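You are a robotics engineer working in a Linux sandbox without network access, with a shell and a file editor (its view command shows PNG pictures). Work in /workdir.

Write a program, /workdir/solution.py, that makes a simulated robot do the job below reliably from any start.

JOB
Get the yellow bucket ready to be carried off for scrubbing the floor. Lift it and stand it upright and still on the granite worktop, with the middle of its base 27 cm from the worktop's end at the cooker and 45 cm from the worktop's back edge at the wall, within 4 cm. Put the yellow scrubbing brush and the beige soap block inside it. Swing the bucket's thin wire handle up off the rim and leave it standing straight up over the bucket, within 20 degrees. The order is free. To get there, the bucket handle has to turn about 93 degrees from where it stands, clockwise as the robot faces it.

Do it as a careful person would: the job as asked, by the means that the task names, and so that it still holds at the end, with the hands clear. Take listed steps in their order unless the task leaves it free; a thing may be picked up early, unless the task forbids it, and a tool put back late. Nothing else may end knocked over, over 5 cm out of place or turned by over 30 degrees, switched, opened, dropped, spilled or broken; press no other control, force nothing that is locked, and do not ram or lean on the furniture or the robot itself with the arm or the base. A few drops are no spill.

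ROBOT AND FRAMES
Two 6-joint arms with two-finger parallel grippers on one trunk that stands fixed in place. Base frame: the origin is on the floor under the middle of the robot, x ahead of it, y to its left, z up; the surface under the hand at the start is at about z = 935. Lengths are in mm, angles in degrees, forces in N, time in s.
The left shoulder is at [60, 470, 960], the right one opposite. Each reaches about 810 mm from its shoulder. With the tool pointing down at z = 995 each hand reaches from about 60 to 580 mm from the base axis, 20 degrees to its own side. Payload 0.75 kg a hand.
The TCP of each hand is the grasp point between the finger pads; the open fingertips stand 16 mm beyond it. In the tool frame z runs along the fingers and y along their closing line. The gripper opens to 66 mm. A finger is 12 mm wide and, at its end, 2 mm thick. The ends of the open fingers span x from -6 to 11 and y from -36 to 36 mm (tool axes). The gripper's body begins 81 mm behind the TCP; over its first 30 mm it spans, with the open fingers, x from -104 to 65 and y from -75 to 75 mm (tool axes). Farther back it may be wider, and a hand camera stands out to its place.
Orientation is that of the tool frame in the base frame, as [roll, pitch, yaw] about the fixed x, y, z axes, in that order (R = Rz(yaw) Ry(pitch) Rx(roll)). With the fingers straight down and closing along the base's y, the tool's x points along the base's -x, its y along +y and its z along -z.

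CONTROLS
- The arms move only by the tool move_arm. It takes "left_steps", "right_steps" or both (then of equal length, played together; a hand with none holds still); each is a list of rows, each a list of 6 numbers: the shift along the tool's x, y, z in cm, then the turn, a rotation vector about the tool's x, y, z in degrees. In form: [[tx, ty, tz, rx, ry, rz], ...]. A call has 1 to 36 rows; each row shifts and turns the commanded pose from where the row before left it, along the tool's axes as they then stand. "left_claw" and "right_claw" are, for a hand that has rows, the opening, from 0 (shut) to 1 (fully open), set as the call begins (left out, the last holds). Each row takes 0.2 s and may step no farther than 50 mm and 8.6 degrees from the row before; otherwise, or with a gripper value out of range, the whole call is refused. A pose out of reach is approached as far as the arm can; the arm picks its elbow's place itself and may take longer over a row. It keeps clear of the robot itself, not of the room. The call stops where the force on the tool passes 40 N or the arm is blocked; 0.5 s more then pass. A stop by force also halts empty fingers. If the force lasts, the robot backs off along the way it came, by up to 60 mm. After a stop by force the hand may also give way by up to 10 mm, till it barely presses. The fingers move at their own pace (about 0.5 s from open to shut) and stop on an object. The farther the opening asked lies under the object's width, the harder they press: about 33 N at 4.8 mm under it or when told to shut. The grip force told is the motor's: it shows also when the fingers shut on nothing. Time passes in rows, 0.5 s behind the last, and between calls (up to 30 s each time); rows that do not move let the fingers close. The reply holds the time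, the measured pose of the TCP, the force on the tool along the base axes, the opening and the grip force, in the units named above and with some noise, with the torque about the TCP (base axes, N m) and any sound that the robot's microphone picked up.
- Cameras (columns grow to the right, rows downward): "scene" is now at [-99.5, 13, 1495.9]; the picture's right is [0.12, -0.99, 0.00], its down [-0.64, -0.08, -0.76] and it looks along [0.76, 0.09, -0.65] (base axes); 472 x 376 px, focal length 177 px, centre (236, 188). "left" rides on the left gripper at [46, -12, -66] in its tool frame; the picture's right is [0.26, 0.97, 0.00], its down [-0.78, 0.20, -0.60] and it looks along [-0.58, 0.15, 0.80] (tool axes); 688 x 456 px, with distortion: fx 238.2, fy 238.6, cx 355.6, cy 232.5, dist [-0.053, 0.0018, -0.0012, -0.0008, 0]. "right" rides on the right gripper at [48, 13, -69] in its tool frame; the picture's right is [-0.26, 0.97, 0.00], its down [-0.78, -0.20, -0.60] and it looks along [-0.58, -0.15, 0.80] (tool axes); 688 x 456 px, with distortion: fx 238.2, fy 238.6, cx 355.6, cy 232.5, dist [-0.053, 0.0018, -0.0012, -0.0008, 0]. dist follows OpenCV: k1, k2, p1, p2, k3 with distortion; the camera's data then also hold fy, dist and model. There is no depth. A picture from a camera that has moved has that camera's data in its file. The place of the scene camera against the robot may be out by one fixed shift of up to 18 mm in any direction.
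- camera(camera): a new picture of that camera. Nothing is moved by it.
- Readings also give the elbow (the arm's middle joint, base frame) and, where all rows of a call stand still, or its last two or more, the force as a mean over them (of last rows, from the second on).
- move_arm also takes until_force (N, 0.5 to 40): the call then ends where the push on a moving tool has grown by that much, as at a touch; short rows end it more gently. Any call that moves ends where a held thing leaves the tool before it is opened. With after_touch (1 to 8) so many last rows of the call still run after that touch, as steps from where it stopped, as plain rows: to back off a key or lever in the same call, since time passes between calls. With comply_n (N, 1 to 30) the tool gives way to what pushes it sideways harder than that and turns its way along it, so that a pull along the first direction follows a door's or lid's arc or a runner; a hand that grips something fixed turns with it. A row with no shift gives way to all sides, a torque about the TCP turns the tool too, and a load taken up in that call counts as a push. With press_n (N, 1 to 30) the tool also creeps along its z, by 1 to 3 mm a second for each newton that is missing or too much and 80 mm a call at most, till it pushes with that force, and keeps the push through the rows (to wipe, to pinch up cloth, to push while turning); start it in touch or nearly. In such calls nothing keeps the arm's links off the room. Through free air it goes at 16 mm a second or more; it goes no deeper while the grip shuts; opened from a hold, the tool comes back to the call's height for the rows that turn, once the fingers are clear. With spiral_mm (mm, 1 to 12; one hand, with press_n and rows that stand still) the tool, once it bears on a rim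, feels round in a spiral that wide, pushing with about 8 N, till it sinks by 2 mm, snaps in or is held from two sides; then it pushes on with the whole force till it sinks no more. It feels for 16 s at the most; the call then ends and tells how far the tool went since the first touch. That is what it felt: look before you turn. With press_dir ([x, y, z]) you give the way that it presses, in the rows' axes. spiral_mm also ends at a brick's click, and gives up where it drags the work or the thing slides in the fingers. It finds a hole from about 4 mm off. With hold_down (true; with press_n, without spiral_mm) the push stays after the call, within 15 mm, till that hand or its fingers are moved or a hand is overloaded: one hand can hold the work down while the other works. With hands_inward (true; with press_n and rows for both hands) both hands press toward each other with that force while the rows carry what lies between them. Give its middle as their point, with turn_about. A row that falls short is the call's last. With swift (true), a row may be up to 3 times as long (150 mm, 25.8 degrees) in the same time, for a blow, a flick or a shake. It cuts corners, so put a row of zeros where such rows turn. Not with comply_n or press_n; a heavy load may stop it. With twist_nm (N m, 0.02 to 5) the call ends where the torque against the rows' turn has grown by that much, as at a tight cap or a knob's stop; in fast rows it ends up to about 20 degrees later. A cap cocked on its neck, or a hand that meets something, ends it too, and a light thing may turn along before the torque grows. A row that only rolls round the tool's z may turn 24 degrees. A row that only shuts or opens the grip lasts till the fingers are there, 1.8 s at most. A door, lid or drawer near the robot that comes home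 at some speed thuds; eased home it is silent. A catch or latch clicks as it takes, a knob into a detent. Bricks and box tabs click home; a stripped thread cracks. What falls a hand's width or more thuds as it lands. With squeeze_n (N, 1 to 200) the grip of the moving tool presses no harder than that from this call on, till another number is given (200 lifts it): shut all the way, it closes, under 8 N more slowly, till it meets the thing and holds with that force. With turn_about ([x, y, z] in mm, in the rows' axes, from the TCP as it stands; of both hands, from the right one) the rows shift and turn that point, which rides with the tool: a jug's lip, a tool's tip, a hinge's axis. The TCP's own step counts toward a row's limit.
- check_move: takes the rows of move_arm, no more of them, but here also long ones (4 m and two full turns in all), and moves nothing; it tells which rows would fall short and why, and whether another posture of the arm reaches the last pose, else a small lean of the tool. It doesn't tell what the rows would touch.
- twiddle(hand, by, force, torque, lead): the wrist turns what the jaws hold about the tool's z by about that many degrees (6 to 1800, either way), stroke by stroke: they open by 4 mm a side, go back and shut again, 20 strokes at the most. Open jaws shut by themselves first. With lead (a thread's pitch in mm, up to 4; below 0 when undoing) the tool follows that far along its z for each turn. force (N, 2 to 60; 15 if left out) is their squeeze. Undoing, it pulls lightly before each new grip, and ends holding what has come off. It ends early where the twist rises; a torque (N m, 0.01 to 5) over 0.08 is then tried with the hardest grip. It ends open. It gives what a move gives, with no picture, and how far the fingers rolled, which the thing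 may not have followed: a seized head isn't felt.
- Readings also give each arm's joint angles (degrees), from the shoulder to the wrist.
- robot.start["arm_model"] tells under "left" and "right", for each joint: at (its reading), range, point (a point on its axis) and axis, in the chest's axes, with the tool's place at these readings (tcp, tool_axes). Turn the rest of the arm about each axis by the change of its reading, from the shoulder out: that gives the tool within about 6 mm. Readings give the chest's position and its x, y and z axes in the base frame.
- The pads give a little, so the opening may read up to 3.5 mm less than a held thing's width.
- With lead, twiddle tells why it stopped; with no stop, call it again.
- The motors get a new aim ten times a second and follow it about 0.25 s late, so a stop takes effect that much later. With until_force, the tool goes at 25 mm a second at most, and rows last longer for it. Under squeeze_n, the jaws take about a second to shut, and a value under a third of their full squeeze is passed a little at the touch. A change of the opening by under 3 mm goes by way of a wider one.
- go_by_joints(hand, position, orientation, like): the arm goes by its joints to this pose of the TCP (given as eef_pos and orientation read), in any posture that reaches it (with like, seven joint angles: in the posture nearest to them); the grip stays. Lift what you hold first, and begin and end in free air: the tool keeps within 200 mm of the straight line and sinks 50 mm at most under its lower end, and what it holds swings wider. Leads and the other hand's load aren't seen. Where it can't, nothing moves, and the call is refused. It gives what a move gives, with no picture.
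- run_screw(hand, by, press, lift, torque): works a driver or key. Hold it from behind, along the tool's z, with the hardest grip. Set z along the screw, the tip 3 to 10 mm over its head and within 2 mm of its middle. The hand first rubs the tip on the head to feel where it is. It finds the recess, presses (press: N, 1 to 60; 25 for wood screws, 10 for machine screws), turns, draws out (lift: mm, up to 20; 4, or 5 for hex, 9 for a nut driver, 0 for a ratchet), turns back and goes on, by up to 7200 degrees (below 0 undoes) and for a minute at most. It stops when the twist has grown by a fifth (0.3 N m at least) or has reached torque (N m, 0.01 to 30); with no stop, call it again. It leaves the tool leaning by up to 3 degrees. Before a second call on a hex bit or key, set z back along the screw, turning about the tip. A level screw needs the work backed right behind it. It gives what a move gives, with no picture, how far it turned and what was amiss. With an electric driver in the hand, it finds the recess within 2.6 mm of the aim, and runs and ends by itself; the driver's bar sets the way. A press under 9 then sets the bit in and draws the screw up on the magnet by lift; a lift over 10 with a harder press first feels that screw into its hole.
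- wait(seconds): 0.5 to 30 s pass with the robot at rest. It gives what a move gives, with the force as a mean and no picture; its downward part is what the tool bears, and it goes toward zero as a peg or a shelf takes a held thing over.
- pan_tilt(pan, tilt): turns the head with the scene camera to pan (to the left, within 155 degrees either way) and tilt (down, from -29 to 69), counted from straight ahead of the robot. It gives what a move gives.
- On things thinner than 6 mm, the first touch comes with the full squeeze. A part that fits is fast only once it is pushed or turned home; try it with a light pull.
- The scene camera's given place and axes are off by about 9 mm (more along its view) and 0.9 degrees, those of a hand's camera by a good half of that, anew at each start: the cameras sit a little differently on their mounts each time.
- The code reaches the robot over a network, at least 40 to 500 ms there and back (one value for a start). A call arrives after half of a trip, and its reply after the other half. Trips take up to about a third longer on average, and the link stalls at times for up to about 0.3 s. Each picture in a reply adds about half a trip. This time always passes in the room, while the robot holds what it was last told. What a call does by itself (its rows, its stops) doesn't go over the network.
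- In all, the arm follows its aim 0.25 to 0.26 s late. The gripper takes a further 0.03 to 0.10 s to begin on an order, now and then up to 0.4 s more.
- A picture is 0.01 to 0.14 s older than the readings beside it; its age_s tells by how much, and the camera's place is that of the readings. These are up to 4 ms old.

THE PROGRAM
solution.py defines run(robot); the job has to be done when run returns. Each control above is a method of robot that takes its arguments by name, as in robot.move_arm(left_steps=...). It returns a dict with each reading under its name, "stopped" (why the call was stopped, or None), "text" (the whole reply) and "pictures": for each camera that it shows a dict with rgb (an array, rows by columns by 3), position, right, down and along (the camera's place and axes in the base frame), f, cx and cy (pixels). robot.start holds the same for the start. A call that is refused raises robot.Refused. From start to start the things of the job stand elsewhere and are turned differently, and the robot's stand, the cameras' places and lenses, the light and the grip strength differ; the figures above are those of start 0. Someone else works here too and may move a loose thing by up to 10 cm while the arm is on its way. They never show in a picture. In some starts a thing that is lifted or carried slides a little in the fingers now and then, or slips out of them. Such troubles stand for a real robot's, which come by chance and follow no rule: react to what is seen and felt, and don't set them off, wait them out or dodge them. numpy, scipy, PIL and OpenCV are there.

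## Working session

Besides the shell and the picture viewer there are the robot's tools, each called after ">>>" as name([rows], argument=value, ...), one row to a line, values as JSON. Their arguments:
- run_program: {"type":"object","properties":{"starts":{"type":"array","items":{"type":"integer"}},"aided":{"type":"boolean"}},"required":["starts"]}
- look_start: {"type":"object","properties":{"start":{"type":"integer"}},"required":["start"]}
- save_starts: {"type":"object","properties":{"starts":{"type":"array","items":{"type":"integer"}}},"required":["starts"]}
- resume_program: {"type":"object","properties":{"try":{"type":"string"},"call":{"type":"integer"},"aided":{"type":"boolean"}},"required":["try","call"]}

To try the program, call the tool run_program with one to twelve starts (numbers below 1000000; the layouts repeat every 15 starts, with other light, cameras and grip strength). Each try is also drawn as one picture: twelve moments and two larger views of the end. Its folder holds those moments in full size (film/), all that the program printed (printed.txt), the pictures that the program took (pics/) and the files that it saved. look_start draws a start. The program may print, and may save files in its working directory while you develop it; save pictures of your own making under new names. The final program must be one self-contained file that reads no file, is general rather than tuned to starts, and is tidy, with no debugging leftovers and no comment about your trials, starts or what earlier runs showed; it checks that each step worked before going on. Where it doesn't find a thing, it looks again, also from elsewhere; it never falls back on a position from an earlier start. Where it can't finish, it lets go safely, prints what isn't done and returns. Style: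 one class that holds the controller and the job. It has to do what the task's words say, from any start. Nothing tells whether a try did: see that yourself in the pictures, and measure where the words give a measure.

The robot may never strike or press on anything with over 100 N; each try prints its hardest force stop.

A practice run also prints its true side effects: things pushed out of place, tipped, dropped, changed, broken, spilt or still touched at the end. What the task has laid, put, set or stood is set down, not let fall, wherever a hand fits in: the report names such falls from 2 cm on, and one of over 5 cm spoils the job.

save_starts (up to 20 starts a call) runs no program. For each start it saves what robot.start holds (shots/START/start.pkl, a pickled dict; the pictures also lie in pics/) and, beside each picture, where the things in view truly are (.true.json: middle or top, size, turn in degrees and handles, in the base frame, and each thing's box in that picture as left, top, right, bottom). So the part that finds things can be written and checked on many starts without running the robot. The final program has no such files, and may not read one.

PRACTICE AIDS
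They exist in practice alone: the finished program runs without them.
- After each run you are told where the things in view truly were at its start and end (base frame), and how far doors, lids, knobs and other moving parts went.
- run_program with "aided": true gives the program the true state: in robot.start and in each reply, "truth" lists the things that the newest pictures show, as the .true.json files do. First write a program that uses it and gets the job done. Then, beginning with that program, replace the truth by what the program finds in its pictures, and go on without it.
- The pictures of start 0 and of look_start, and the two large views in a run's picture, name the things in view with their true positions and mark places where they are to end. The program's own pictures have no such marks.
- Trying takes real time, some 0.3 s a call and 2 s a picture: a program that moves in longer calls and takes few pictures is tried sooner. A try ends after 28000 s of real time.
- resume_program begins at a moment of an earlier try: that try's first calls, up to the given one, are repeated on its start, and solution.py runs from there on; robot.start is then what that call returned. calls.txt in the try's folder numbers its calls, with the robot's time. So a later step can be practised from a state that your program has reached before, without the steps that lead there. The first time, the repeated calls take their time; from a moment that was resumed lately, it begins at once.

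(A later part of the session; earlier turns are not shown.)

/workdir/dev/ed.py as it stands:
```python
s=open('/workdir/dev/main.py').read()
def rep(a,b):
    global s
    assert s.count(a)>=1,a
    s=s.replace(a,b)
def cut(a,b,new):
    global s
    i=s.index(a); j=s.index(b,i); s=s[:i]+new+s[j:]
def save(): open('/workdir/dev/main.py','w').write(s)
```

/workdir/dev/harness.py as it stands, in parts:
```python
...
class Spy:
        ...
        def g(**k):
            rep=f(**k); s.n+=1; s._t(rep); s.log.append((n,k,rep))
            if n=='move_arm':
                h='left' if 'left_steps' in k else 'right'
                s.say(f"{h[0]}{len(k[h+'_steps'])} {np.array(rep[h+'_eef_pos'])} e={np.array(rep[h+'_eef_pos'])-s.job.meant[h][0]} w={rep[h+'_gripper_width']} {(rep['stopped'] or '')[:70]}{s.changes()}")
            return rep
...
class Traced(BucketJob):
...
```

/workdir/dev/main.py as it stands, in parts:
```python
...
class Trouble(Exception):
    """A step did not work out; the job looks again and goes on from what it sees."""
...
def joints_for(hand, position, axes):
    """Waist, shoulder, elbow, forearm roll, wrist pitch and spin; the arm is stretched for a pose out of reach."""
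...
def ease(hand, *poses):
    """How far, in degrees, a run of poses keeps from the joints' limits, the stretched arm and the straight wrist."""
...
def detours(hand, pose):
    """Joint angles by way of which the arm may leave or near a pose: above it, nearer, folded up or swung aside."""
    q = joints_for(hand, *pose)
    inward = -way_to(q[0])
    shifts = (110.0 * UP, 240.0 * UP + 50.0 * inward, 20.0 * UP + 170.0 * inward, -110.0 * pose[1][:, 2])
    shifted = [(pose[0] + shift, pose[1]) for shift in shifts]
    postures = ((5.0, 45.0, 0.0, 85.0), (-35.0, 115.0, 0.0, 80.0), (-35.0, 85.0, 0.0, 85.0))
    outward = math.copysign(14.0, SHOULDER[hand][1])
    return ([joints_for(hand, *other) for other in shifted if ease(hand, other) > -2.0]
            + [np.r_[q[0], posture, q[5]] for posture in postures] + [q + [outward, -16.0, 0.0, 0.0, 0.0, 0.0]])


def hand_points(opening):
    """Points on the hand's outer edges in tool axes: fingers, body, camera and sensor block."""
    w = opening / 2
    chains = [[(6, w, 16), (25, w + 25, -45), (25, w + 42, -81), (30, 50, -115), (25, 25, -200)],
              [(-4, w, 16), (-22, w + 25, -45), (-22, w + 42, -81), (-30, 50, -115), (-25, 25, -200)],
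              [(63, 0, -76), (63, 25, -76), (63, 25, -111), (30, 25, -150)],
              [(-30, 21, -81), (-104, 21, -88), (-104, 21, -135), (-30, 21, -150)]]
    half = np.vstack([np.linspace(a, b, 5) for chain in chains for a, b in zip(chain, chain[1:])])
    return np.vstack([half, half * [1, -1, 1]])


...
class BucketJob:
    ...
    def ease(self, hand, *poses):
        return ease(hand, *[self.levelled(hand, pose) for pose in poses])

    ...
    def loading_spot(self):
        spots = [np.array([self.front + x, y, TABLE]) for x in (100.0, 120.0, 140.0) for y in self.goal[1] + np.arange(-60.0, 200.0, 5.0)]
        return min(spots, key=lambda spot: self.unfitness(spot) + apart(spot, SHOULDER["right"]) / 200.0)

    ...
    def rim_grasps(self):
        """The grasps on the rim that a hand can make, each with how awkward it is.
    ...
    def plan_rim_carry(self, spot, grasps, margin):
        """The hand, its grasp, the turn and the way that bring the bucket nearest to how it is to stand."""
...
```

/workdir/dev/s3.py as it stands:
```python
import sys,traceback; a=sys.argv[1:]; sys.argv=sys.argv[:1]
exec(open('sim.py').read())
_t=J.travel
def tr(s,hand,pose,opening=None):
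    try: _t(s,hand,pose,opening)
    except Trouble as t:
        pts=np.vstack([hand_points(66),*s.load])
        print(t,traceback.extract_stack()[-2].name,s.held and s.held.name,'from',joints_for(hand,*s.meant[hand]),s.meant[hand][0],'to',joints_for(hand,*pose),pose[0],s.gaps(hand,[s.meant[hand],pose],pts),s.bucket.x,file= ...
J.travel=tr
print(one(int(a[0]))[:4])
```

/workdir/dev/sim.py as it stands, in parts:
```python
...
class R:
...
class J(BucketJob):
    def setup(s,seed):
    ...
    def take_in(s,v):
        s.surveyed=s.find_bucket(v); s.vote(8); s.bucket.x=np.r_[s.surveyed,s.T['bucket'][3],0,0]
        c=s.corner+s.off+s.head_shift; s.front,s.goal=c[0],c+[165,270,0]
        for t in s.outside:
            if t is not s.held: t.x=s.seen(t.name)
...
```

View /workdir/start0/pics/000_scene.png

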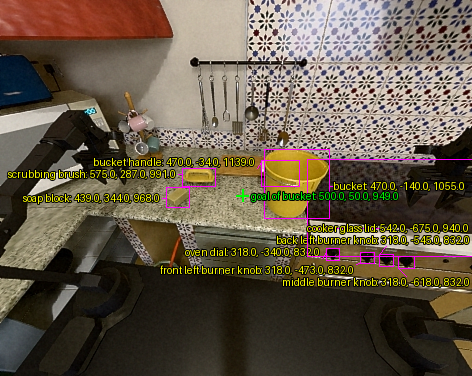

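```bash
cd /workdir/dev && export OMP_NUM_THREADS=1 && python - <<'E'
exec(open('ed.py').read())
cut('    outward = math.copysign','def hand_points','''    aside = q - [np.clip(q[0], -14.0, 14.0), 16.0, 0.0, 0.0, 0.0, 0.0]
    return ([joints_for(hand, *other) for other in shifted if ease(hand, other) > -2.0]
            + [np.r_[q[0], posture, q[5]] for posture in postures] + [aside])


''')
save()
E
python s3.py 246; python p3.py; cat harness.py; cat res.py; ls ../runs | tail -5
```

```text
(246, True, 6, 'R MOVED soap <the soap has been moved> L soap brush haul')
0 r [26 28/28] [26 29/29] soap [20 43/43] [19 43/43] [7 49/49] [26 35/35] [23 57/57] brush [20 43/43] [17 36/36] [15 36/36] [21 26/26] [19 62/119] finish (0, -1) [12 49/65] 20,0 [19 -36/-36] 0.1s
1 r [20 34/34] [28 33/33] soap [22 43/43] [17 43/43] [11 19/19] [35 19/19] [24 48/48] brush [22 43/43] [15 43/43] [6 52/52] [16 35/35] [21 65/122] finish (0, 1) [32 40/65] 22,0 [25 -36/-36] 0.1s
2 l [23 28/28] [26 29/29] soap [18 43/43] [18 43/43] [8 45/45] [27 35/35] [21 51/51] brush [18 43/43] [24 32/32] [27 21/22] [22 24/24] [19 54/119] finish (10, 1) [33 48/63] 21,-18 [26 -36/-36] 0.1s
3 r [24 34/34] [19 33/33] l [19 34/34] [27 33/33] soap [21 43/43] [18 43/43] [12 22/22] [35 19/19] [19 40/59] brush [21 43/43] [14 43/43] [9 45/45] [18 35/35] [19 66/122] finish (0, -1) [11 51/65] 15,0 [15 -36/-36] 0.1s
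4 r [22 34/34] [21 33/33] l [17 34/34] [26 33/33] soap [21 43/43] [15 29/29] [14 29/29] [25 24/24] [19 38/57] brush [21 43/43] [18 43/43] [8 28/28] [21 35/35] [19 63/119] finish (0, -1) [10 53/65] 16,0 [15 -36/-36] 0.1s
5 l [25 34/34] [16 33/33] l [26 34/34] [16 33/33] soap [21 43/43] [17 43/43] [7 26/26] [29 19/19] [20 37/57] brush [21 43/43] [17 43/43] [14 52/52] [19 35/35] [20 62/125] finish (0, 1) [30 40/65] 22,0 [24 -36/-36] 0.1s
6 r [23 34/34] [25 33/33] soap [20 43/43] [16 43/43] [18 27/27] [30 35/35] [20 37/54] brush [20 43/43] [18 43/43] [16 46/46] [22 35/35] [20 59/112] finish (-10, -1) [14 52/63] 14,18 [15 -36/-36] 0.1s
7 l [21 34/34] [29 33/33] soap [20 43/43] [19 43/43] [25 28/28] [35 35/35] [23 51/51] brush [20 43/43] [21 43/43] [12 52/52] [19 35/35] [20 59/119] finish (0, -1) [12 51/65] 21,0 [21 -36/-36] 0.1s
8 r [23 34/34] [25 33/33] l [17 34/34] [27 33/33] soap [20 43/43] [18 43/43] [29 33/33] [34 28/28] [23 57/57] brush [20 43/43] [18 36/43] [14 42/42] [20 35/35] [19 61/125] finish (0, -1) [11 49/65] 20,0 [15 -36/-36] 0.1s
9 r [22 28/28] [23 29/29] l [26 34/34] [18 33/33] soap [20 43/43] [17 43/43] [14 38/44] [25 26/26] [22 51/51] brush [20 43/43] [19 43/43] [8 41/41] [19 35/35] [19 56/107] finish (0, 1) [28 42/65] 20,0 [23 -36/-36] 0.1s
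10 r [24 34/34] [29 20/20] soap [21 43/43] [17 43/43] [27 33/33] [32 26/26] [21 39/57] brush [21 43/43] [20 43/43] [9 49/49] [20 35/35] [21 66/121] finish (0, -1) [14 52/65] 19,0 [19 -36/-36] 0.1s
11 r [19 34/34] [26 33/33] soap [22 43/43] [15 43/43] [22 44/44] [31 29/29] [21 41/61] brush [22 43/43] [24 30/30] [21 30/30] [19 23/23] [20 65/114] finish (0, 1) [32 41/65] 22,0 [27 -36/-36] 0.1s
12 l [25 28/28] [19 29/29] l [26 34/34] [21 33/33] soap [20 43/43] [20 43/43] [7 49/49] [30 35/35] [23 51/51] brush [20 43/43] [18 43/43] [4 52/52] [18 35/35] [20 58/119] finish (0, 1) [33 37/65] 22,0 [25 -36/-36] 0.1s
13 r [24 28/28] [28 29/29] soap [20 43/43] [18 43/43] [8 49/49] [28 35/35] [23 51/51] brush [20 43/43] [15 43/43] [17 52/52] [21 35/35] [20 56/119] finish (0, -1) [11 47/65] 16,0 [19 -36/-36] 0.1s
14 r [24 34/34] [23 33/33] l [18 38/43] [26 40/40] soap [19 43/43] [17 43/43] [15 14/14] [27 -0/-0] [19 38/57] brush [19 43/43] [14 43/43] [10 21/21] [23 34/34] [19 60/121] finish (0, -1) [11 48/65] 25,0 [21 -36/-36] 0.1s


import pickle, traceback, re
RESUME=None
np.set_printoptions(precision=0, suppress=True, linewidth=200)
class Spy:
    def __init__(s,robot):
        s._r=robot; s.start=robot.start; s.Refused=robot.Refused; s.log=[('start',{},robot.start)]; s.truth={}; s._t(robot.start); s.n=0; s.out=[]; s.fits=[]
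    def _t(s,rep):
        for t in rep.get('truth') or []: s.truth[t['name']]=t
    def __getattr__(s,n):
        f=getattr(s._r,n)
        def g(**k):
            rep=f(**k); s.n+=1; s._t(rep); s.log.append((n,k,rep))
            if n=='move_arm':
                h='left' if 'left_steps' in k else 'right'
                s.say(f"{h[0]}{len(k[h+'_steps'])} {np.array(rep[h+'_eef_pos'])} e={np.array(rep[h+'_eef_pos'])-s.job.meant[h][0]} w={rep[h+'_gripper_width']} {(rep['stopped'] or '')[:70]}{s.changes()}")
            return rep
        return g
    def state(s):
        ex=''; T=s.truth
        for n,k in (('bucket','B'),('soap block','S'),('scrubbing brush','R')):
            if n in T: ex+=f" {k}{[int(v) for v in T[n]['centre']]}y{T[n]['yaw']:.0f}t{T[n]['tilt']:.0f}".replace(', ',',')
        if 'bucket handle' in T: ex+=f" H{T['bucket handle']['now']:.0f}"
        return ex
    def changes(s):
        now=s.state().split(); old=s.__dict__.get('old',[]); s.old=now; return ' '.join(w for w in now if w not in old)
    def say(s,t): s.out.append(re.sub(r'\.(?=[ \]])|np.float64|array','',re.sub(r' +',' ',f"#{s.n} {t}")).replace('[ ','['))
class Traced(BucketJob):
    def fit(s,view,thing,guesses):
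        r=super().fit(view,thing,guesses); t=s.robot.truth.get({'soap':'soap block','brush':'scrubbing brush'}.get(thing.name,thing.name))
        if r is not None: s.robot.fits.append((s.robot.n,thing.name,r.x.copy(),view.eye,view.tcp))
        if r is None: s.robot.say(f"fit {thing.name} none")
        elif t: s.robot.say(f"fit {thing.name} {'hand' if view.by_hand else 'scene'} q{r.quality:.2f} err={r.x[:3]-[*t['centre'][:2],949]} yaw {wrap(r.x[3]-t['yaw']+90*(thing is s.bucket),180 if thing is s.soap else 360):.0f} tilt {r.x[4:]}")
        else: s.robot.say(f"fit {thing.name} q{r.quality:.2f} {r.x}")
        return r
for _n in [n for n in vars(BucketJob) if n.startswith('plan_') or n in ('carry_by_rim','stow','finish','stand_handle','haul','clear_hand','survey','fit_grip')]:
    def _w(n):
        def f(s,*a,**k):
            if not n.startswith('plan_') and n not in ('survey','fit_grip'): s.robot.say(f"{n} {[getattr(v,'name',v) for v in a]}")
            try: r=getattr(BucketJob,n)(s,*a,**k)
            except Trouble as t: s.robot.say(f"TROUBLE in {n}: {t}"); raise
            if n.startswith('plan_') and n not in ('plan_way_in','plan_haul'): s.robot.say(f"{n} -> "+re.sub(r'(\.\d)\d+',r'\1',str(r[:3])))
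            if n=='survey': s.robot.say(f"goal {s.goal[:2]} bucket {s.bucket.x[:2]} handle {np.array(s.handle_side())} up {s.handle_up}")
            if n=='fit_grip': s.robot.say(f"grip -> {r}")
            return r
        return f
    setattr(Traced,_n,_w(_n))
def run(robot):
    robot=Spy(robot); robot.job=Traced(robot)
    try:
        if RESUME:
            j=robot.job; j.home=RESUME['home']; j.told=RESUME['told']; j.meant=dict(j.home); j.outside=[t for t in j.outside if t.name in RESUME['outside']]
            j.votes=np.maximum(-(wrap(AROUND-RESUME['side'])/5)**2,-30)
        robot.job.work()
    except Exception: robot.say(traceback.format_exc()); print(traceback.format_exc()[-600:])
    finally:
        robot.say(f"mounts {[(m.x,round(float(m.quality),2)) for m in robot.job.mount.values()]}")
        pickle.dump(robot.log,open('log.pkl','wb')); pickle.dump(robot.fits,open('fits.pkl','wb')); open('trace.txt','w').write('\n'.join(robot.out)+'\n')
        print(robot.state())
# res.py RUN CALL outside... : solution.py for resuming at a call where both arms are at home
exec(open('dv2.py').read())
run,call=sys.argv[1],int(sys.argv[2])
L=pickle.load(open(glob.glob(f'/workdir/runs/{run}*')[0]+'/log.pkl','rb')); j=BucketJob(Fake(L[0][2])); home=dict(j.home); told=dict(j.told); T={}
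for name,k,rep in L[:call+1]:
    for t in rep.get('truth') or []: T[t['name']]=t
    if name=='move_arm':
        h='left' if 'left_steps' in k else 'right'; p,r=told[h]
        for row in k[h+'_steps']: p=p+r@np.array(row[:3])*10; r=r@rot_vector(row[3:])
        j.reading=rep; told[h]=j.pose(h) if rep['stopped'] else (p,r)
f=lambda d:'{'+','.join(f"'{h}':(np.array({v[0].tolist()}),np.array({v[1].tolist()}))" for h,v in d.items())+'}'
R=f"RESUME=dict(home={f(home)},told={f(told)},outside={sys.argv[3:]},side={T['bucket']['yaw']-90})"
open('../solution.py','w').write(open('main.py').read()+open('harness.py').read().replace('RESUME=None',R)); print(told['left'][0],T['bucket'])
020_start1053
020_start1069
020_start1087
020_start1103
020_start1122
```

```bash
cd /workdir/dev && cat > force1.py <<'E'

_rg=Traced.rim_grasps
def rg(s):
    s.nrg=getattr(s,'nrg',0)+1; want={1:20,2:10}.get(s.nrg,0)
    return [g for g in _rg(s) if g[2][3]==want and (abs(g[2][1])>=50 or not want)]
Traced.rim_grasps=rg
_sh=Traced.stand_handle
def sh(s,style):
    _sh(s,style)
    if not hasattr(s,'forced'): s.forced=1; raise Trouble('forced')
Traced.stand_handle=sh
_pp=Traced.plan_pick
def pp(s,thing):
    if thing is s.brush: thing.sideways=-3.5
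    return _pp(s,thing)
Traced.plan_pick=pp
E
cat main.py harness.py force1.py > ../solution.py; python -m py_compile ../solution.py
```

```text
(no output)
```

>>> run_program(starts=[4,2,9], aided=true)

```text
start 4: the program ran to its end; ended at 254 s after 119 calls; force stops 0; side effects: none; picture: runs/021_start4/film.png
truly, at the start (base frame, mm): bucket middle [503.0, -98.0, 1055.0], turned 80.0 degrees; far worktop top [510.0, 170.0, 949.0], turned -90.0 degrees; scrubbing brush middle [652.0, 336.0, 991.0], turned 25.0 degrees; soap block middle [483.0, 268.0, 968.0], turned -42.0 degrees; front left burner knob middle [318.0, -473.0, 832.0], turned to 0.0 degrees (shut 0.0, open 180.0); back left burner knob middle [318.0, -545.0, 832.0], turned to 0.0 degrees (shut 0.0, open 180.0); oven dial middle [318.0, -340.0, 832.0], turned to 0.0 degrees (shut 0.0, open 240.0); middle burner knob middle [318.0, -618.0, 832.0], turned to 0.0 degrees (shut 0.0, open 180.0); cooker glass lid middle [542.0, -675.0, 940.0], turned to -0.0 degrees (shut 0.0, open 90.0); oven light button middle [323.0, -750.0, 850.0], slid to -0.0 (shut 0.0, open 3.0)
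truly, at the end (base frame, mm): bucket middle [501.0, 42.0, 1055.0], turned -163.0 degrees; far worktop top [510.0, 170.0, 949.0], turned -90.0 degrees; scrubbing brush middle [486.0, 26.0, 994.0], turned -47.0 degrees; soap block middle [503.0, 53.0, 971.0], turned -47.0 degrees; bucket handle middle [501.0, 39.0, 1251.0], turned to -1.7 degrees (shut 93.0, open -93.0); front left burner knob middle [318.0, -473.0, 832.0], turned to 0.0 degrees (shut 0.0, open 180.0); back left burner knob middle [318.0, -545.0, 832.0], turned to 0.0 degrees (shut 0.0, open 180.0); oven dial middle [318.0, -340.0, 832.0], turned to 0.0 degrees (shut 0.0, open 240.0); middle burner knob middle [318.0, -618.0, 832.0], turned to 0.0 degrees (shut 0.0, open 180.0); cooker glass lid middle [542.0, -675.0, 940.0], turned to -0.0 degrees (shut 0.0, open 90.0); oven light button middle [323.0, -750.0, 850.0], slid to -0.0 (shut 0.0, open 3.0)
truly, parts that move: front left burner knob turns from 0 (shut) to 180 (open) degrees: 0 at the start, 0 to 0 on the way, 0 at the end; back left burner knob turns from 0 (shut) to 180 (open) degrees: 0 at the start, 0 to 0 on the way, 0 at the end; oven dial turns from 0 (shut) to 240 (open) degrees: 0 at the start, 0 to 0 on the way, 0 at the end; middle burner knob turns from 0 (shut) to 180 (open) degrees: 0 at the start, 0 to 0 on the way, 0 at the end; cooker glass lid turns from 0 (shut) to 90 (open) degrees: -0 at the start, -0 to -0 on the way, -0 at the end; oven light button slides from 0 (shut) to 3 (open) mm: -0 at the start, -0 to -0 on the way, -0 at the end; bucket handle turns from 93 (shut) to -93 (open) degrees: 93 at the start, -2.1 to 93 on the way, -1.7 at the end; top green drawer slides from 0 (shut) to 390 (open) mm: 0 at the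 start, 0 to 0 on the way, 0 at the end
Trying again: forced
The bucket stands ready.
 B[501,42,1055]y-163t0 S[503,53,971]y-47t0 R[486,26,994]y-47t161 H-2

start 2: the program ran to its end; ended at 75 s after 40 calls; force stops 0; side effects: none; picture: runs/021_start2/film.png
truly, at the start (base frame, mm): bucket middle [523.0, -45.0, 1055.0], turned -74.0 degrees; far worktop top [510.0, 170.0, 949.0], turned -90.0 degrees; scrubbing brush middle [579.0, 289.0, 991.0], turned -34.0 degrees; soap block middle [386.0, 355.0, 968.0], turned 180.0 degrees; bucket handle middle [421.0, -74.0, 1139.0], turned to 93.0 degrees (shut 93.0, open -93.0); front left burner knob middle [318.0, -473.0, 832.0], turned to 0.0 degrees (shut 0.0, open 180.0); back left burner knob middle [318.0, -545.0, 832.0], turned to 0.0 degrees (shut 0.0, open 180.0); oven dial middle [318.0, -340.0, 832.0], turned to 0.0 degrees (shut 0.0, open 240.0); middle burner knob middle [318.0, -618.0, 832.0], turned to 0.0 degrees (shut 0.0, open 180.0); cooker glass lid middle [542.0, -675.0, 940.0], turned to -0.0 degrees (shut 0.0, open 90.0); oven light button middle [323.0, -750.0, 850.0], slid to -0.0 (shut 0.0, open 3.0)
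truly, at the end (base frame, mm): bucket middle [584.0, -42.0, 1055.0], turned -77.0 degrees; far worktop top [510.0, 170.0, 949.0], turned -90.0 degrees; scrubbing brush middle [579.0, 289.0, 991.0], turned -34.0 degrees; soap block middle [386.0, 355.0, 968.0], turned 180.0 degrees; bucket handle middle [481.0, -66.0, 1139.0], turned to 93.0 degrees (shut 93.0, open -93.0); front left burner knob middle [318.0, -473.0, 832.0], turned to 0.0 degrees (shut 0.0, open 180.0); back left burner knob middle [318.0, -545.0, 832.0], turned to 0.0 degrees (shut 0.0, open 180.0); oven dial middle [318.0, -340.0, 832.0], turned to 0.0 degrees (shut 0.0, open 240.0); middle burner knob middle [318.0, -618.0, 832.0], turned to 0.0 degrees (shut 0.0, open 180.0); cooker glass lid middle [542.0, -675.0, 940.0], turned to -0.0 degrees (shut 0.0, open 90.0); oven light button middle [323.0, -750.0, 850.0], slid to -0.0 (shut 0.0, open 3.0)
truly, parts that move: bucket handle turns from 93 (shut) to -93 (open) degrees: 93 at the start, 93 to 93 on the way, 93 at the end; front left burner knob turns from 0 (shut) to 180 (open) degrees: 0 at the start, 0 to 0 on the way, 0 at the end; back left burner knob turns from 0 (shut) to 180 (open) degrees: 0 at the start, 0 to 0 on the way, 0 at the end; oven dial turns from 0 (shut) to 240 (open) degrees: 0 at the start, 0 to 0 on the way, 0 at the end; middle burner knob turns from 0 (shut) to 180 (open) degrees: 0 at the start, 0 to 0 on the way, 0 at the end; cooker glass lid turns from 0 (shut) to 90 (open) degrees: -0 at the start, -0 to -0 on the way, -0 at the end; oven light button slides from 0 (shut) to 3 (open) mm: -0 at the start, -0 to -0 on the way, -0 at the end
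Trying again: the bucket has been moved
Trying again: no hand can carry the bucket by its rim
Trying again: no hand can carry the bucket by its rim
Trying again: no hand can carry the bucket by its rim
Trying again: no hand can carry the bucket by its rim
Trying again: no hand can carry the bucket by its rim
Trying again: no hand can carry the bucket by its rim
Trying again: no hand can carry the bucket by its rim
Trying again: no hand can carry the bucket by its rim
Trying again: no hand can carry the bucket by its rim
Trying again: no hand can carry the bucket by its rim
Trying again: no hand can carry the bucket by its rim
Trying again: no hand can carry the bucket by its rim
Trying again: no hand can carry the bucket by its rim
Trying again: no hand can carry the bucket by its rim
Trying again: no hand can carry the bucket by its rim
Trying again: no hand can carry the bucket by its rim
Trying again: no hand can carry the bucket by its rim
Trying again: no hand can carry the bucket by its rim
Trying again: no hand can carry the bucket by its rim
Trying again: no hand can carry the bucket by its rim
Trying again: no hand can carry the bucket by its rim
Trying again: no hand can carry the bucket by its rim
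Trying again: no hand can carry the bucket by its rim
Not done: the soap is not in the bucket; the brush is not in the bucket; the handle does not stand upright; the bucket is not at its place
 B[584,-42,1055]y-77t0 S[386,355,968]y180t0 R[579,289,991]y-34t0 H93

start 9: the program ran to its end; ended at 268 s after 133 calls; force stops 0; side effects: none; picture: runs/021_start9/film.png
truly, at the start (base frame, mm): bucket middle [464.0, -80.0, 1055.0], turned -8.0 degrees; far worktop top [510.0, 170.0, 949.0], turned -90.0 degrees; scrubbing brush middle [660.0, 317.0, 991.0], turned -172.0 degrees; soap block middle [441.0, 295.0, 968.0], turned -79.0 degrees; bucket handle middle [449.0, -185.0, 1139.0], turned to 93.0 degrees (shut 93.0, open -93.0); front left burner knob middle [318.0, -473.0, 832.0], turned to 0.0 degrees (shut 0.0, open 180.0); back left burner knob middle [318.0, -545.0, 832.0], turned to 0.0 degrees (shut 0.0, open 180.0); oven dial middle [318.0, -340.0, 832.0], turned to 0.0 degrees (shut 0.0, open 240.0); middle burner knob middle [318.0, -618.0, 832.0], turned to 0.0 degrees (shut 0.0, open 180.0); cooker glass lid middle [542.0, -675.0, 940.0], turned to -0.0 degrees (shut 0.0, open 90.0); oven light button middle [323.0, -750.0, 850.0], slid to -0.0 (shut 0.0, open 3.0)
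truly, at the end (base frame, mm): bucket middle [504.0, 47.0, 1055.0], turned -98.0 degrees; far worktop top [510.0, 170.0, 949.0], turned -90.0 degrees; scrubbing brush middle [483.0, 41.0, 998.0], turned 113.0 degrees; soap block middle [511.0, 53.0, 971.0], turned -63.0 degrees; bucket handle middle [504.0, 47.0, 1251.0], turned to -0.1 degrees (shut 93.0, open -93.0); front left burner knob middle [318.0, -473.0, 832.0], turned to 0.0 degrees (shut 0.0, open 180.0); back left burner knob middle [318.0, -545.0, 832.0], turned to 0.0 degrees (shut 0.0, open 180.0); oven dial middle [318.0, -340.0, 832.0], turned to 0.0 degrees (shut 0.0, open 240.0); middle burner knob middle [318.0, -618.0, 832.0], turned to 0.0 degrees (shut 0.0, open 180.0); cooker glass lid middle [542.0, -675.0, 940.0], turned to -0.0 degrees (shut 0.0, open 90.0); oven light button middle [323.0, -750.0, 850.0], slid to -0.0 (shut 0.0, open 3.0)
truly, parts that move: bucket handle turns from 93 (shut) to -93 (open) degrees: 93 at the start, -1 to 93 on the way, -0.1 at the end; front left burner knob turns from 0 (shut) to 180 (open) degrees: 0 at the start, 0 to 0 on the way, 0 at the end; back left burner knob turns from 0 (shut) to 180 (open) degrees: 0 at the start, 0 to 0 on the way, 0 at the end; oven dial turns from 0 (shut) to 240 (open) degrees: 0 at the start, 0 to 0 on the way, 0 at the end; middle burner knob turns from 0 (shut) to 180 (open) degrees: 0 at the start, 0 to 0 on the way, 0 at the end; cooker glass lid turns from 0 (shut) to 90 (open) degrees: -0 at the start, -0 to -0 on the way, -0 at the end; oven light button slides from 0 (shut) to 3 (open) mm: -0 at the start, -0 to -0 on the way, -0 at the end; top green drawer slides from 0 (shut) to 390 (open) mm: 0 at the start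, 0 to 0 on the way, 0 at the end
Trying again: the bucket has been moved
Trying again: forced
The bucket stands ready.
 B[504,47,1055]y-98t0 S[511,53,971]y-63t0 R[483,41,998]y113t153 H-0
```

```bash
cd /workdir/dev && export OMP_NUM_THREADS=1; head -40 ../runs/021_start2/trace.txt | cut -c1-200; echo; grep -n "" ../runs/021_start4/trace.txt | sed -n 1,62p | cut -c1-170
```

```text
#3 fit bucket scene q0.89 err=[-9 14 -1] yaw 45 tilt [-0 -0]
#3 fit soap scene q0.94 err=[-13 -2 -0] yaw 2 tilt [0 -0]
#3 fit brush scene q0.66 err=[-17 5 -0] yaw 4 tilt [0 -0]
#3 goal [480 63] bucket [514 -31] handle [-161 7] up False
#3 carry_by_rim []
#3 plan_rim_carry -> ('left', [160, 50, 1, 20], -20)
#4 l19 [415 67 1200] e=[0 0 -1] w=56.0 B[584,-42,1055]y-77t0 S[386,355,968]y180t0 R[579,289,991]y-34t0 H93
#5 fit bucket hand q0.58 err=[-4 12 11] yaw 8 tilt [6 -2]
#5 fit bucket hand q0.40 err=[36 -65 -5] yaw 4 tilt [0 0]
#6 l4 [416 67 1198] e=[1 -0 -2] w=56.0 
#7 l7 [414 124 1260] e=[0 -1 -0] w=56.0 
#7 TROUBLE in carry_by_rim: the bucket has been moved
#8 l16 [301 470 1158] e=[0 0 -0] w=56.0 
#9 fit bucket scene q0.94 err=[-12 15 -0] yaw 6 tilt [0 -0]
#9 fit soap scene q0.94 err=[-12 -2 -0] yaw 1 tilt [0 -0]
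#9 fit brush scene q0.66 err=[-17 4 -0] yaw 5 tilt [0 -0]
#9 goal [480 64] bucket [572 -27] handle [-164 4] up False
#9 carry_by_rim []
#9 plan_rim_carry -> ('left', [90, -56, -1, 10], -10)
#10 l36 [511 93 1200] e=[-0 -2 1] w=56.0 
#11 fit bucket hand q0.72 err=[2 15 -10] yaw 2 tilt [4 -5]
#12 l5 [557 85 1172] e=[-2 -1 -1] w=56.0 
#13 fit bucket hand q0.59 err=[3 13 -7] yaw 0 tilt [4 -6]
#13 TROUBLE in plan_rim_carry: no hand can carry the bucket by its rim
#14 l4 [557 85 1172] e=[-1 -1 -0] w=56.0 
#15 l7 [504 97 1233] e=[-0 -2 -2] w=56.0 
#15 TROUBLE in carry_by_rim: no hand can carry the bucket by its rim
#16 l36 [313 466 1160] e=[13 -4 3] w=56.0 
#17 l2 [302 470 1158] e=[2 0 0] w=56.0 
#18 fit bucket scene q0.95 err=[-3 13 -0] yaw 1 tilt [0 -0]
#18 fit soap scene q0.94 err=[-3 -3 -0] yaw 3 tilt [0 -0]
#18 fit brush scene q0.66 err=[-8 4 -0] yaw 4 tilt [0 -0]
#18 goal [488 63] bucket [581 -29] handle [-165 3] up False
#18 carry_by_rim []
#18 TROUBLE in plan_rim_carry: no hand can carry the bucket by its rim
#18 TROUBLE in carry_by_rim: no hand can carry the bucket by its rim
#19 fit bucket scene q0.95 err=[-3 13 -0] yaw 2 tilt [0 -0]
#19 fit soap scene q0.93 err=[-3 -3 -0] yaw 2 tilt [0 -0]
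#19 fit brush scene q0.65 err=[-8 4 -0] yaw 4 tilt [0 -0]
#19 goal [488 63] bucket [581 -29] handle [-165 3] up False

1:#3 fit bucket scene q0.84 err=[5 -3 1] yaw -108 tilt [0 0]
2:#3 fit soap scene q0.98 err=[9 3 -0] yaw 2 tilt [0 -0]
3:#3 fit brush scene q0.95 err=[9 4 -0] yaw 1 tilt [0 -0]
4:#3 goal [498 45] bucket [508 -101] handle [-12 27] up False
5:#3 carry_by_rim []
6:#3 plan_rim_carry -> ('right', [220, 50, 1, 20], 80)
7:#4 r25 [374 -139 1205] e=[0 -2 5] w=55.9 B[503,-98,1055]y80t0 S[483,268,968]y-42t0 R[652,336,991]y25t0
8:#5 fit bucket hand q0.58 err=[-0 -8 -9] yaw -1 tilt [-3 -1]
9:#5 fit bucket hand q0.57 err=[0 -8 -8] yaw -1 tilt [-3 -1]
10:#6 r4 [396 -160 1173] e=[-2 1 -0] w=55.9 
11:#7 fit bucket hand q0.68 err=[1 -9 -10] yaw -6 tilt [-3 -1]
12:#7 plan_rim_carry -> ('right', [220, 50, 1, 20], 80)
13:#8 r6 [432 -179 1140] e=[-2 1 -2] w=55.9 H93
14:#9 r4 [432 -180 1138] e=[-2 0 -4] w=5.8 B[510,-89,1069]y81t8
15:#10 r4 [434 -176 1170] e=[-1 4 -7] w=5.8 B[518,-79,1117]y82t15
16:#11 r25 [489 -11 1171] e=[-1 -1 -5] w=5.8 B[432,70,1069]y160t6
17:#12 r8 [488 -14 1155] e=[-2 -4 16] w=5.8 B[430,76,1060]y159t3
18:#13 r4 [488 -14 1154] e=[-2 -5 14] w=55.5 B[436,78,1055]y156t0
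19:#14 r7 [448 -49 1200] e=[-1 -0 -1] w=55.5 
20:#15 r36 [372 -396 1180] e=[71 74 22] w=55.5 
21:#16 r14 [300 -470 1159] e=[-0 -0 1] w=55.5 
22:#17 fit bucket scene q0.89 err=[2 -4 1] yaw 7 tilt [-0 0]
23:#17 fit soap scene q0.98 err=[7 -1 -0] yaw 3 tilt [0 -0]
24:#17 fit brush scene q0.95 err=[5 -0 -0] yaw 1 tilt [0 -0]
25:#17 goal [496 41] bucket [438 74] handle [58 16] up False
26:#17 carry_by_rim []
27:#17 plan_rim_carry -> ('right', [260, 50, 1, 10], 40)
28:#18 r26 [359 -37 1204] e=[-1 -0 -1] w=55.5 
29:#19 fit bucket hand q0.78 err=[3 -8 -7] yaw -9 tilt [-3 -3]
30:#20 r4 [395 -37 1176] e=[0 -1 -0] w=55.5 
31:#21 fit bucket hand q0.76 err=[2 -8 -7] yaw -11 tilt [-3 -2]
32:#21 plan_rim_carry -> ('right', [260, 50, 1, 10], 40)
33:#22 r6 [431 -34 1143] e=[-1 -2 -0] w=55.5 
34:#23 r4 [431 -34 1140] e=[0 -2 -3] w=5.0 B[436,77,1056]y157t1
35:#24 r4 [430 -29 1171] e=[-1 2 -8] w=5.0 B[436,91,1099]y157t8
36:#25 r17 [493 -10 1174] e=[1 0 -4] w=5.0 B[433,75,1077]y-164t3
37:#26 r8 [491 -16 1150] e=[-1 -5 9] w=5.0 B[430,74,1057]y-164t1
38:#27 r4 [491 -15 1145] e=[-1 -5 4] w=55.5 B[431,75,1055]y-164t0
39:#28 r7 [453 -50 1203] e=[-0 -1 -1] w=55.5 
40:#29 r36 [369 -418 1165] e=[69 52 6] w=55.5 
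41:#30 r10 [302 -470 1160] e=[1 -0 1] w=55.5 
42:#31 fit bucket scene q0.87 err=[3 -7 1] yaw -12 tilt [-0 0]
43:#31 fit soap scene q0.98 err=[8 -4 0] yaw 1 tilt [0 0]
44:#31 fit brush scene q0.96 err=[5 -2 -0] yaw 1 tilt [0 -0]
45:#31 goal [496 39] bucket [434 68] handle [107 5] up False
46:#31 stow ['soap']
47:#32 l21 [390 111 1221] e=[-2 -1 -0] w=66.0 
48:#33 fit bucket hand q0.93 err=[1 3 1] yaw -1 tilt [1 -1]
49:#34 l16 [456 281 1134] e=[0 -0 -0] w=66.0 
50:#35 fit soap hand q0.92 err=[5 1 -1] yaw -0 tilt [1 -1]
51:#35 plan_pick -> ((317.5), 15, 0)
52:#36 l11 [472 286 1054] e=[0 0 2] w=66.0 
53:#37 fit soap hand q0.91 err=[2 -1 -1] yaw -1 tilt [0 -1]
54:#38 l4 [476 274 1011] e=[-1 -1 2] w=66.0 
55:#39 l2 [477 274 1008] e=[-0 -0 -0] w=66.0 
56:#40 fit soap hand q0.90 err=[2 -2 -2] yaw -1 tilt [0 -1]
57:#41 l4 [484 269 973] e=[1 1 -1] w=66.0 
58:#42 fit soap hand q0.90 err=[2 -1 -3] yaw -0 tilt [-0 -1]
59:#43 l4 [484 268 972] e=[1 1 -2] w=52.0 S[484,268,968]y-42t0
60:#44 l5 [483 268 1020] e=[-0 1 -4] w=52.0 S[483,268,1016]y-42t0
61:#45 l24 [412 97 1232] e=[-0 -2 -3] w=52.0 S[413,96,1229]y-45t20
62:#46 fit bucket scene q0.87 err=[1 -7 0] yaw -1 tilt [-0 0]
```

```bash
cd /workdir/dev && export OMP_NUM_THREADS=1; cat > s4.py <<'E'
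import sys; sys.argv=sys.argv[:1]
exec(open('sim.py').read())
j=J(R()); j.setup(1); j.corner=np.array([335,-220,949.]); j.off*=0
j.T['soap']=np.array([386,355,949,0,0,0.]); j.T['brush']=np.array([579,289,949,-34,0,0.])
for pos in ((584,-42),(623,-45),(603,15),(643,-84),(623,-24)):
  r=''
  for h in range(-180,180,30):
    j.T['bucket']=np.array([*pos,949,h,0,0.]); j.take_in(None)
    g=j.rim_grasps()
    try: p=j.plan_rim_carry(j.loading_spot(),g,4.0); r+=f" {p[0][0]}{p[1][3]}/{len(g)}"
    except Trouble: r+=f" X/{len(g)}"
  print(pos,r)
E
python s4.py
```

```text
(584, -42)  r0/31 r0/39 r0/36 r0/32 r0/52 r0/63 r0/63 r0/63 r0/63 r0/63 r0/61 r0/41
(623, -45)  r10/11 r10/14 r10/11 r10/10 r10/17 r10/21 r10/21 r10/21 r10/21 r10/21 r10/21 r10/13
(603, 15)  l10/11 l10/13 l10/19 l10/19 l10/20 l10/21 l10/21 l10/21 l10/17 l10/12 l10/13 l10/15
(643, -84)  r10/16 r10/20 r10/18 r10/17 r10/29 r10/33 r10/33 r10/33 r10/33 r10/33 r10/32 r10/20
(623, -24)  r20/4 r20/6 r20/5 r20/5 r20/8 r20/9 r20/9 r20/9 r20/9 r20/9 r20/9 r20/5
```

```bash
cd /workdir/dev; grep -n "" ../runs/021_start4/trace.txt | sed -n '/stow \[.brush/,$p' | cut -d: -f2- | cut -c1-150
```

```text
#54 stow ['brush']
#55 l20 [393 115 1222] e=[1 -2 1] w=66.0 
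#56 fit bucket hand q0.89 err=[1 3 1] yaw 1 tilt [1 -1]
#57 l18 [599 358 1132] e=[1 4 7] w=66.0 
#58 fit brush hand q0.87 err=[2 -1 0] yaw -0 tilt [0 -1]
#58 plan_pick -> ((24.5), 15, -55)
#59 l17 [606 382 1069] e=[-2 -2 -1] w=66.0 
#60 fit brush hand q0.80 err=[2 -0 0] yaw -1 tilt [-0 -1]
#61 l5 [631 356 1045] e=[-2 -0 -0] w=66.0 
#62 fit brush hand q0.85 err=[2 -1 -1] yaw -0 tilt [-0 -1]
#63 l4 [650 334 1026] e=[-1 -1 1] w=66.0 
#64 fit brush hand q0.92 err=[2 -1 -1] yaw -0 tilt [-0 -1]
#65 l4 [652 333 1026] e=[0 -1 2] w=19.3 R[652,335,993]y26t3
#66 l5 [650 332 1070] e=[-2 -2 -4] w=15.6 R[643,346,1041]y26t23
#67 l22 [389 84 1301] e=[-1 -1 1] w=15.6 R[410,101,1282]y-30t51
#68 fit bucket scene q0.87 err=[0 -1 0] yaw 0 tilt [-0 0]
#69 l4 [402 70 1259] e=[-1 -2 -3] w=15.6 R[422,87,1241]y-33t50
#70 l23 [408 54 1062] e=[-1 -1 -2] w=15.6 R[426,73,1043]y-48t49
#71 l4 [408 54 1061] e=[-1 -2 -3] w=41.5 R[424,67,1018]y-40t93
#72 l16 [387 86 1302] e=[-3 1 3] w=41.5 R[416,59,994]y-48t161
#73 l18 [302 470 1158] e=[1 -0 0] w=41.5 
#74 fit bucket scene q0.88 err=[1 1 1] yaw 1 tilt [-0 0]
#74 goal [495 47] bucket [432 76] handle [107 3] up False
#74 finish []
#74 plan_swing -> (0, -1)
#75 l10 [379 252 1210] e=[-1 1 -0] w=65.5 
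#76 fit bucket hand q0.79 err=[-1 4 -0] yaw 1 tilt [-0 0]
#77 l4 [386 224 1183] e=[-0 0 -1] w=65.5 
#78 fit bucket hand q0.78 err=[-1 3 -2] yaw -1 tilt [0 0]
#79 l4 [393 196 1157] e=[-0 3 -1] w=65.5 
#80 l2 [393 192 1155] e=[-1 -1 -3] w=65.5 
#81 l2 [393 192 1159] e=[-1 -1 2] w=65.5 
#82 l2 [394 192 1156] e=[1 -1 -1] w=65.5 
#83 fit bucket hand q0.60 err=[-1 2 -1] yaw 1 tilt [0 0]
#84 grip -> [424 77 955 106 0 0]
#85 l6 [396 179 1166] e=[-0 1 -3] w=65.7 H92
#86 l2 [397 177 1167] e=[0 -1 -1] w=65.7 H91
#87 l13 [403 155 1234] e=[1 -1 0] w=65.5 R[417,59,994]y-48t161 H55
#87 stand_handle [(0, -1)]
#88 fit bucket hand q0.63 err=[4 4 3] yaw 1 tilt [0 -1]
#89 l3 [410 151 1228] e=[-1 -3 1] w=65.5 S[433,85,971]y-48t0 H57
#90 l2 [412 153 1227] e=[0 -0 -0] w=65.5 H58
#91 l8 [412 153 1227] e=[0 0 -0] w=13.9 S[433,86,971]y-48t0 R[416,59,994]y-48t161 H44
#92 l9 [422 116 1250] e=[-1 -1 -3] w=13.3 S[433,86,971]y-47t0 R[417,59,994]y-47t161 H22
#93 l9 [436 73 1259] e=[-1 -1 -2] w=13.2 H1
#94 l4 [436 73 1259] e=[-1 -1 -2] w=65.7 H0
#95 l7 [413 149 1276] e=[0 -0 1] w=65.7 
#95 TROUBLE in finish: forced
#96 l21 [301 470 1158] e=[0 -0 1] w=65.7 
#97 fit bucket scene q0.87 err=[3 3 1] yaw 2 tilt [-0 0]
#97 goal [496 48] bucket [434 78] handle [108 2] up True
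#97 finish []
#97 plan_swing -> (0, -1)
#98 l23 [393 204 1262] e=[-0 -1 3] w=65.7 
#99 fit bucket hand q0.75 err=[3 0 4] yaw -0 tilt [-1 -0]
#100 l6 [408 154 1228] e=[-1 0 -2] w=65.7 
#101 l2 [409 152 1229] e=[-0 -1 -1] w=65.7 
#102 fit bucket hand q0.67 err=[-1 4 1] yaw 2 tilt [0 1]
#103 l14 [431 73 1257] e=[-0 -2 -3] w=65.7 
#104 l2 [428 74 1262] e=[-3 -1 2] w=65.7 
#105 l2 [432 75 1262] e=[1 0 2] w=65.7 
#106 l2 [431 75 1260] e=[-0 -0 -0] w=65.7 
#107 fit bucket scene q0.84 err=[1 3 0] yaw 1 tilt [0 0]
#107 haul []
#108 l4 [431 74 1260] e=[-0 -1 -1] w=12.4 R[416,59,994]y-47t161
#109 l4 [433 72 1283] e=[2 -2 -12] w=12.3 B[430,74,1079]y-164t1 S[432,84,995]y-47t1 R[415,58,1018]y-47t160 H-2
#110 l9 [499 43 1282] e=[4 -2 -13] w=12.3 B[495,44,1078]y-164t2 S[496,53,994]y-47t2 R[480,27,1018]y-47t160
#111 l2 [502 42 1272] e=[7 -3 -16] w=12.3 B[498,45,1068]y-164t1 S[498,55,984]y-47t1 R[482,28,1007]y-47t160
#112 l8 [502 42 1272] e=[7 -3 -16] w=13.0 B[499,44,1068]y-164t1 S[500,53,984]y-47t1 R[483,27,1007]y-47t160
#113 l6 [501 43 1259] e=[-1 1 0] w=13.0 B[500,43,1055]y-164t0 S[502,54,971]y-47t0 R[486,27,994]y-47t161 H1
#114 fit bucket scene q0.86 err=[3 3 0] yaw 2 tilt [-0 0]
#115 l1 [502 37 1259] e=[-2 -0 -0] w=13.0 B[501,42,1055]y-163t0 S[503,53,971]y-47t0 R[486,26,994]y-47t161 H-2
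#116 l4 [502 36 1260] e=[-2 -1 1] w=65.8 
#117 l7 [477 113 1273] e=[-2 1 1] w=65.8 
#118 l19 [300 470 1159] e=[-1 -0 1] w=65.8 
#119 fit bucket scene q0.88 err=[1 4 1] yaw 1 tilt [-0 0]
#119 goal [494 49] bucket [502 46] handle [108 2] up True
#119 mounts [(([2., -0., -3]), 0.68), (([0., 1., -3]), 0.6)]
```

```bash
cd /workdir/runs; for d in 019* 020*; do echo -n "$d "; grep -h "plan_pick" $d/trace.txt | sed 's/.*-> //' | tr '\n' ' '; tail -1 $d/printed.txt; done
```

```text
019_start11 ((33.4), 15, 0) ((343.0), 15, -30)  B[444,-2,1055]y-153t0 S[377,66,971]y127t0 R[442,-1,1032]y128t0 H4
019_start12 ((314.2), 15, 0) ((336.2), 15, 0)  B[458,99,1055]y-101t0 S[448,102,971]y-47t0 R[452,100,1032]y132t0 H2
019_start13 ((0.0), 15, 0) ((0.1), 15, 0) ((77.8), 15, 0)  B[455,44,1055]y-170t0 S[389,104,971]y135t0 R[456,45,1032]y-47t0 H1
019_start14 ((84.5), 10, -10) ((19.6), 15, 0)  B[499,101,1055]y-139t0 S[483,102,971]y-44t0 R[497,102,1032]y-45t0 H6
019_start5 ((325.9), 25, 0) ((62.6), 15, -5)  B[503,64,1055]y-116t0 S[506,72,971]y125t0 R[499,59,1032]y-56t0 H5
019_start9 ((278.9), 25, 0) ((366.0), 35, 0)  B[512,48,1055]y-103t0 S[512,51,971]y-59t0 R[517,50,1032]y120t0 H-1
020_start1005 ((331.3), 15, 0) ((268.2), 15, 10)  B[501,46,1055]y-159t0 S[495,48,971]y-42t0 R[502,54,1032]y137t0 H-1
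020_start1021 ((4.5), 15, -5) ((-0.3), 15, 0)  B[453,56,1055]y-122t0 S[377,71,971]y128t0 R[455,61,1032]y-56t0 H2
020_start1037 ((-0.4), 15, 0) ((323.7), 20, 0)  B[499,48,1055]y-121t0 S[490,51,971]y134t0 R[494,47,1032]y-46t0 H2
020_start1053 ((374.3), 45, 0) ((374.4), 45, 0) ((375.9), 15, 0)  B[498,57,1055]y-149t0 S[501,52,971]y138t0 R[494,59,1032]y138t0 H0
020_start1069 ((-42.8), 15, 0) ((24.8), 35, 0)  B[511,56,1055]y-164t0 S[505,59,971]y-43t0 R[509,57,1032]y-42t0 H1
020_start1087 ((116.1), 15, 0) ((52.3), 15, 0)  B[449,104,1055]y169t0 S[442,110,971]y136t0 R[449,109,1032]y-46t0 H-1
020_start1103 ((198.4), 15, 0) ((283.0), 15, 20)  B[498,40,1055]y-125t0 S[494,45,971]y133t0 R[507,45,1032]y-45t0 H1
020_start1122 ((-44.4), 15, 0) ((337.4), 15, 0)  B[452,97,1055]y-102t0 S[445,98,971]y-45t0 R[445,98,1032]y135t0 H-0
```

>>> save_starts(starts=[2000,2001,2002,2003,2004,2005,2006,2007,2008,2009,2010,2011,2012,2013,2014,2015,2016,2017,2018,2019])

```text
shots/2000: start.pkl, pics/000_scene.true.json, pics/000_right.true.json, pics/000_left.true.json
shots/2001: start.pkl, pics/000_scene.true.json, pics/000_right.true.json, pics/000_left.true.json
shots/2002: start.pkl, pics/000_scene.true.json, pics/000_right.true.json, pics/000_left.true.json
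shots/2003: start.pkl, pics/000_scene.true.json, pics/000_right.true.json, pics/000_left.true.json
shots/2004: start.pkl, pics/000_scene.true.json, pics/000_right.true.json, pics/000_left.true.json
shots/2005: start.pkl, pics/000_scene.true.json, pics/000_right.true.json, pics/000_left.true.json
shots/2006: start.pkl, pics/000_scene.true.json, pics/000_right.true.json, pics/000_left.true.json
shots/2007: start.pkl, pics/000_scene.true.json, pics/000_right.true.json, pics/000_left.true.json
shots/2008: start.pkl, pics/000_scene.true.json, pics/000_right.true.json, pics/000_left.true.json
shots/2009: start.pkl, pics/000_scene.true.json, pics/000_right.true.json, pics/000_left.true.json
shots/2010: start.pkl, pics/000_scene.true.json, pics/000_right.true.json, pics/000_left.true.json
shots/2011: start.pkl, pics/000_scene.true.json, pics/000_right.true.json, pics/000_left.true.json
shots/2012: start.pkl, pics/000_scene.true.json, pics/000_right.true.json, pics/000_left.true.json
shots/2013: start.pkl, pics/000_scene.true.json, pics/000_right.true.json, pics/000_left.true.json
shots/2014: start.pkl, pics/000_scene.true.json, pics/000_right.true.json, pics/000_left.true.json
shots/2015: start.pkl, pics/000_scene.true.json, pics/000_right.true.json, pics/000_left.true.json
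shots/2016: start.pkl, pics/000_scene.true.json, pics/000_right.true.json, pics/000_left.true.json
shots/2017: start.pkl, pics/000_scene.true.json, pics/000_right.true.json, pics/000_left.true.json
shots/2018: start.pkl, pics/000_scene.true.json, pics/000_right.true.json, pics/000_left.true.json
shots/2019: start.pkl, pics/000_scene.true.json, pics/000_right.true.json, pics/000_left.true.json
```

>>> save_starts(starts=[2020,2021,2022,2023,2024,2025,2026,2027,2028,2029,2030,2031,2032,2033,2034,2035,2036,2037,2038,2039])

```text
shots/2020: start.pkl, pics/000_scene.true.json, pics/000_right.true.json, pics/000_left.true.json
shots/2021: start.pkl, pics/000_scene.true.json, pics/000_right.true.json, pics/000_left.true.json
shots/2022: start.pkl, pics/000_scene.true.json, pics/000_right.true.json, pics/000_left.true.json
shots/2023: start.pkl, pics/000_scene.true.json, pics/000_right.true.json, pics/000_left.true.json
shots/2024: start.pkl, pics/000_scene.true.json, pics/000_right.true.json, pics/000_left.true.json
shots/2025: start.pkl, pics/000_scene.true.json, pics/000_right.true.json, pics/000_left.true.json
shots/2026: start.pkl, pics/000_scene.true.json, pics/000_right.true.json, pics/000_left.true.json
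shots/2027: start.pkl, pics/000_scene.true.json, pics/000_right.true.json, pics/000_left.true.json
shots/2028: start.pkl, pics/000_scene.true.json, pics/000_right.true.json, pics/000_left.true.json
shots/2029: start.pkl, pics/000_scene.true.json, pics/000_right.true.json, pics/000_left.true.json
shots/2030: start.pkl, pics/000_scene.true.json, pics/000_right.true.json, pics/000_left.true.json
shots/2031: start.pkl, pics/000_scene.true.json, pics/000_right.true.json, pics/000_left.true.json
shots/2032: start.pkl, pics/000_scene.true.json, pics/000_right.true.json, pics/000_left.true.json
shots/2033: start.pkl, pics/000_scene.true.json, pics/000_right.true.json, pics/000_left.true.json
shots/2034: start.pkl, pics/000_scene.true.json, pics/000_right.true.json, pics/000_left.true.json
shots/2035: start.pkl, pics/000_scene.true.json, pics/000_right.true.json, pics/000_left.true.json
shots/2036: start.pkl, pics/000_scene.true.json, pics/000_right.true.json, pics/000_left.true.json
shots/2037: start.pkl, pics/000_scene.true.json, pics/000_right.true.json, pics/000_left.true.json
shots/2038: start.pkl, pics/000_scene.true.json, pics/000_right.true.json, pics/000_left.true.json
shots/2039: start.pkl, pics/000_scene.true.json, pics/000_right.true.json, pics/000_left.true.json
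```

>>> save_starts(starts=[2040,2041,2042,2043,2044,2045,2046,2047,2048,2049,2050,2051,2052,2053,2054,2055,2056,2057,2058,2059])

```text
shots/2040: start.pkl, pics/000_scene.true.json, pics/000_right.true.json, pics/000_left.true.json
shots/2041: start.pkl, pics/000_scene.true.json, pics/000_right.true.json, pics/000_left.true.json
shots/2042: start.pkl, pics/000_scene.true.json, pics/000_right.true.json, pics/000_left.true.json
shots/2043: start.pkl, pics/000_scene.true.json, pics/000_right.true.json, pics/000_left.true.json
shots/2044: start.pkl, pics/000_scene.true.json, pics/000_right.true.json, pics/000_left.true.json
shots/2045: start.pkl, pics/000_scene.true.json, pics/000_right.true.json, pics/000_left.true.json
shots/2046: start.pkl, pics/000_scene.true.json, pics/000_right.true.json, pics/000_left.true.json
shots/2047: start.pkl, pics/000_scene.true.json, pics/000_right.true.json, pics/000_left.true.json
shots/2048: start.pkl, pics/000_scene.true.json, pics/000_right.true.json, pics/000_left.true.json
shots/2049: start.pkl, pics/000_scene.true.json, pics/000_right.true.json, pics/000_left.true.json
shots/2050: start.pkl, pics/000_scene.true.json, pics/000_right.true.json, pics/000_left.true.json
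shots/2051: start.pkl, pics/000_scene.true.json, pics/000_right.true.json, pics/000_left.true.json
shots/2052: start.pkl, pics/000_scene.true.json, pics/000_right.true.json, pics/000_left.true.json
shots/2053: start.pkl, pics/000_scene.true.json, pics/000_right.true.json, pics/000_left.true.json
shots/2054: start.pkl, pics/000_scene.true.json, pics/000_right.true.json, pics/000_left.true.json
shots/2055: start.pkl, pics/000_scene.true.json, pics/000_right.true.json, pics/000_left.true.json
shots/2056: start.pkl, pics/000_scene.true.json, pics/000_right.true.json, pics/000_left.true.json
shots/2057: start.pkl, pics/000_scene.true.json, pics/000_right.true.json, pics/000_left.true.json
shots/2058: start.pkl, pics/000_scene.true.json, pics/000_right.true.json, pics/000_left.true.json
shots/2059: start.pkl, pics/000_scene.true.json, pics/000_right.true.json, pics/000_left.true.json
```

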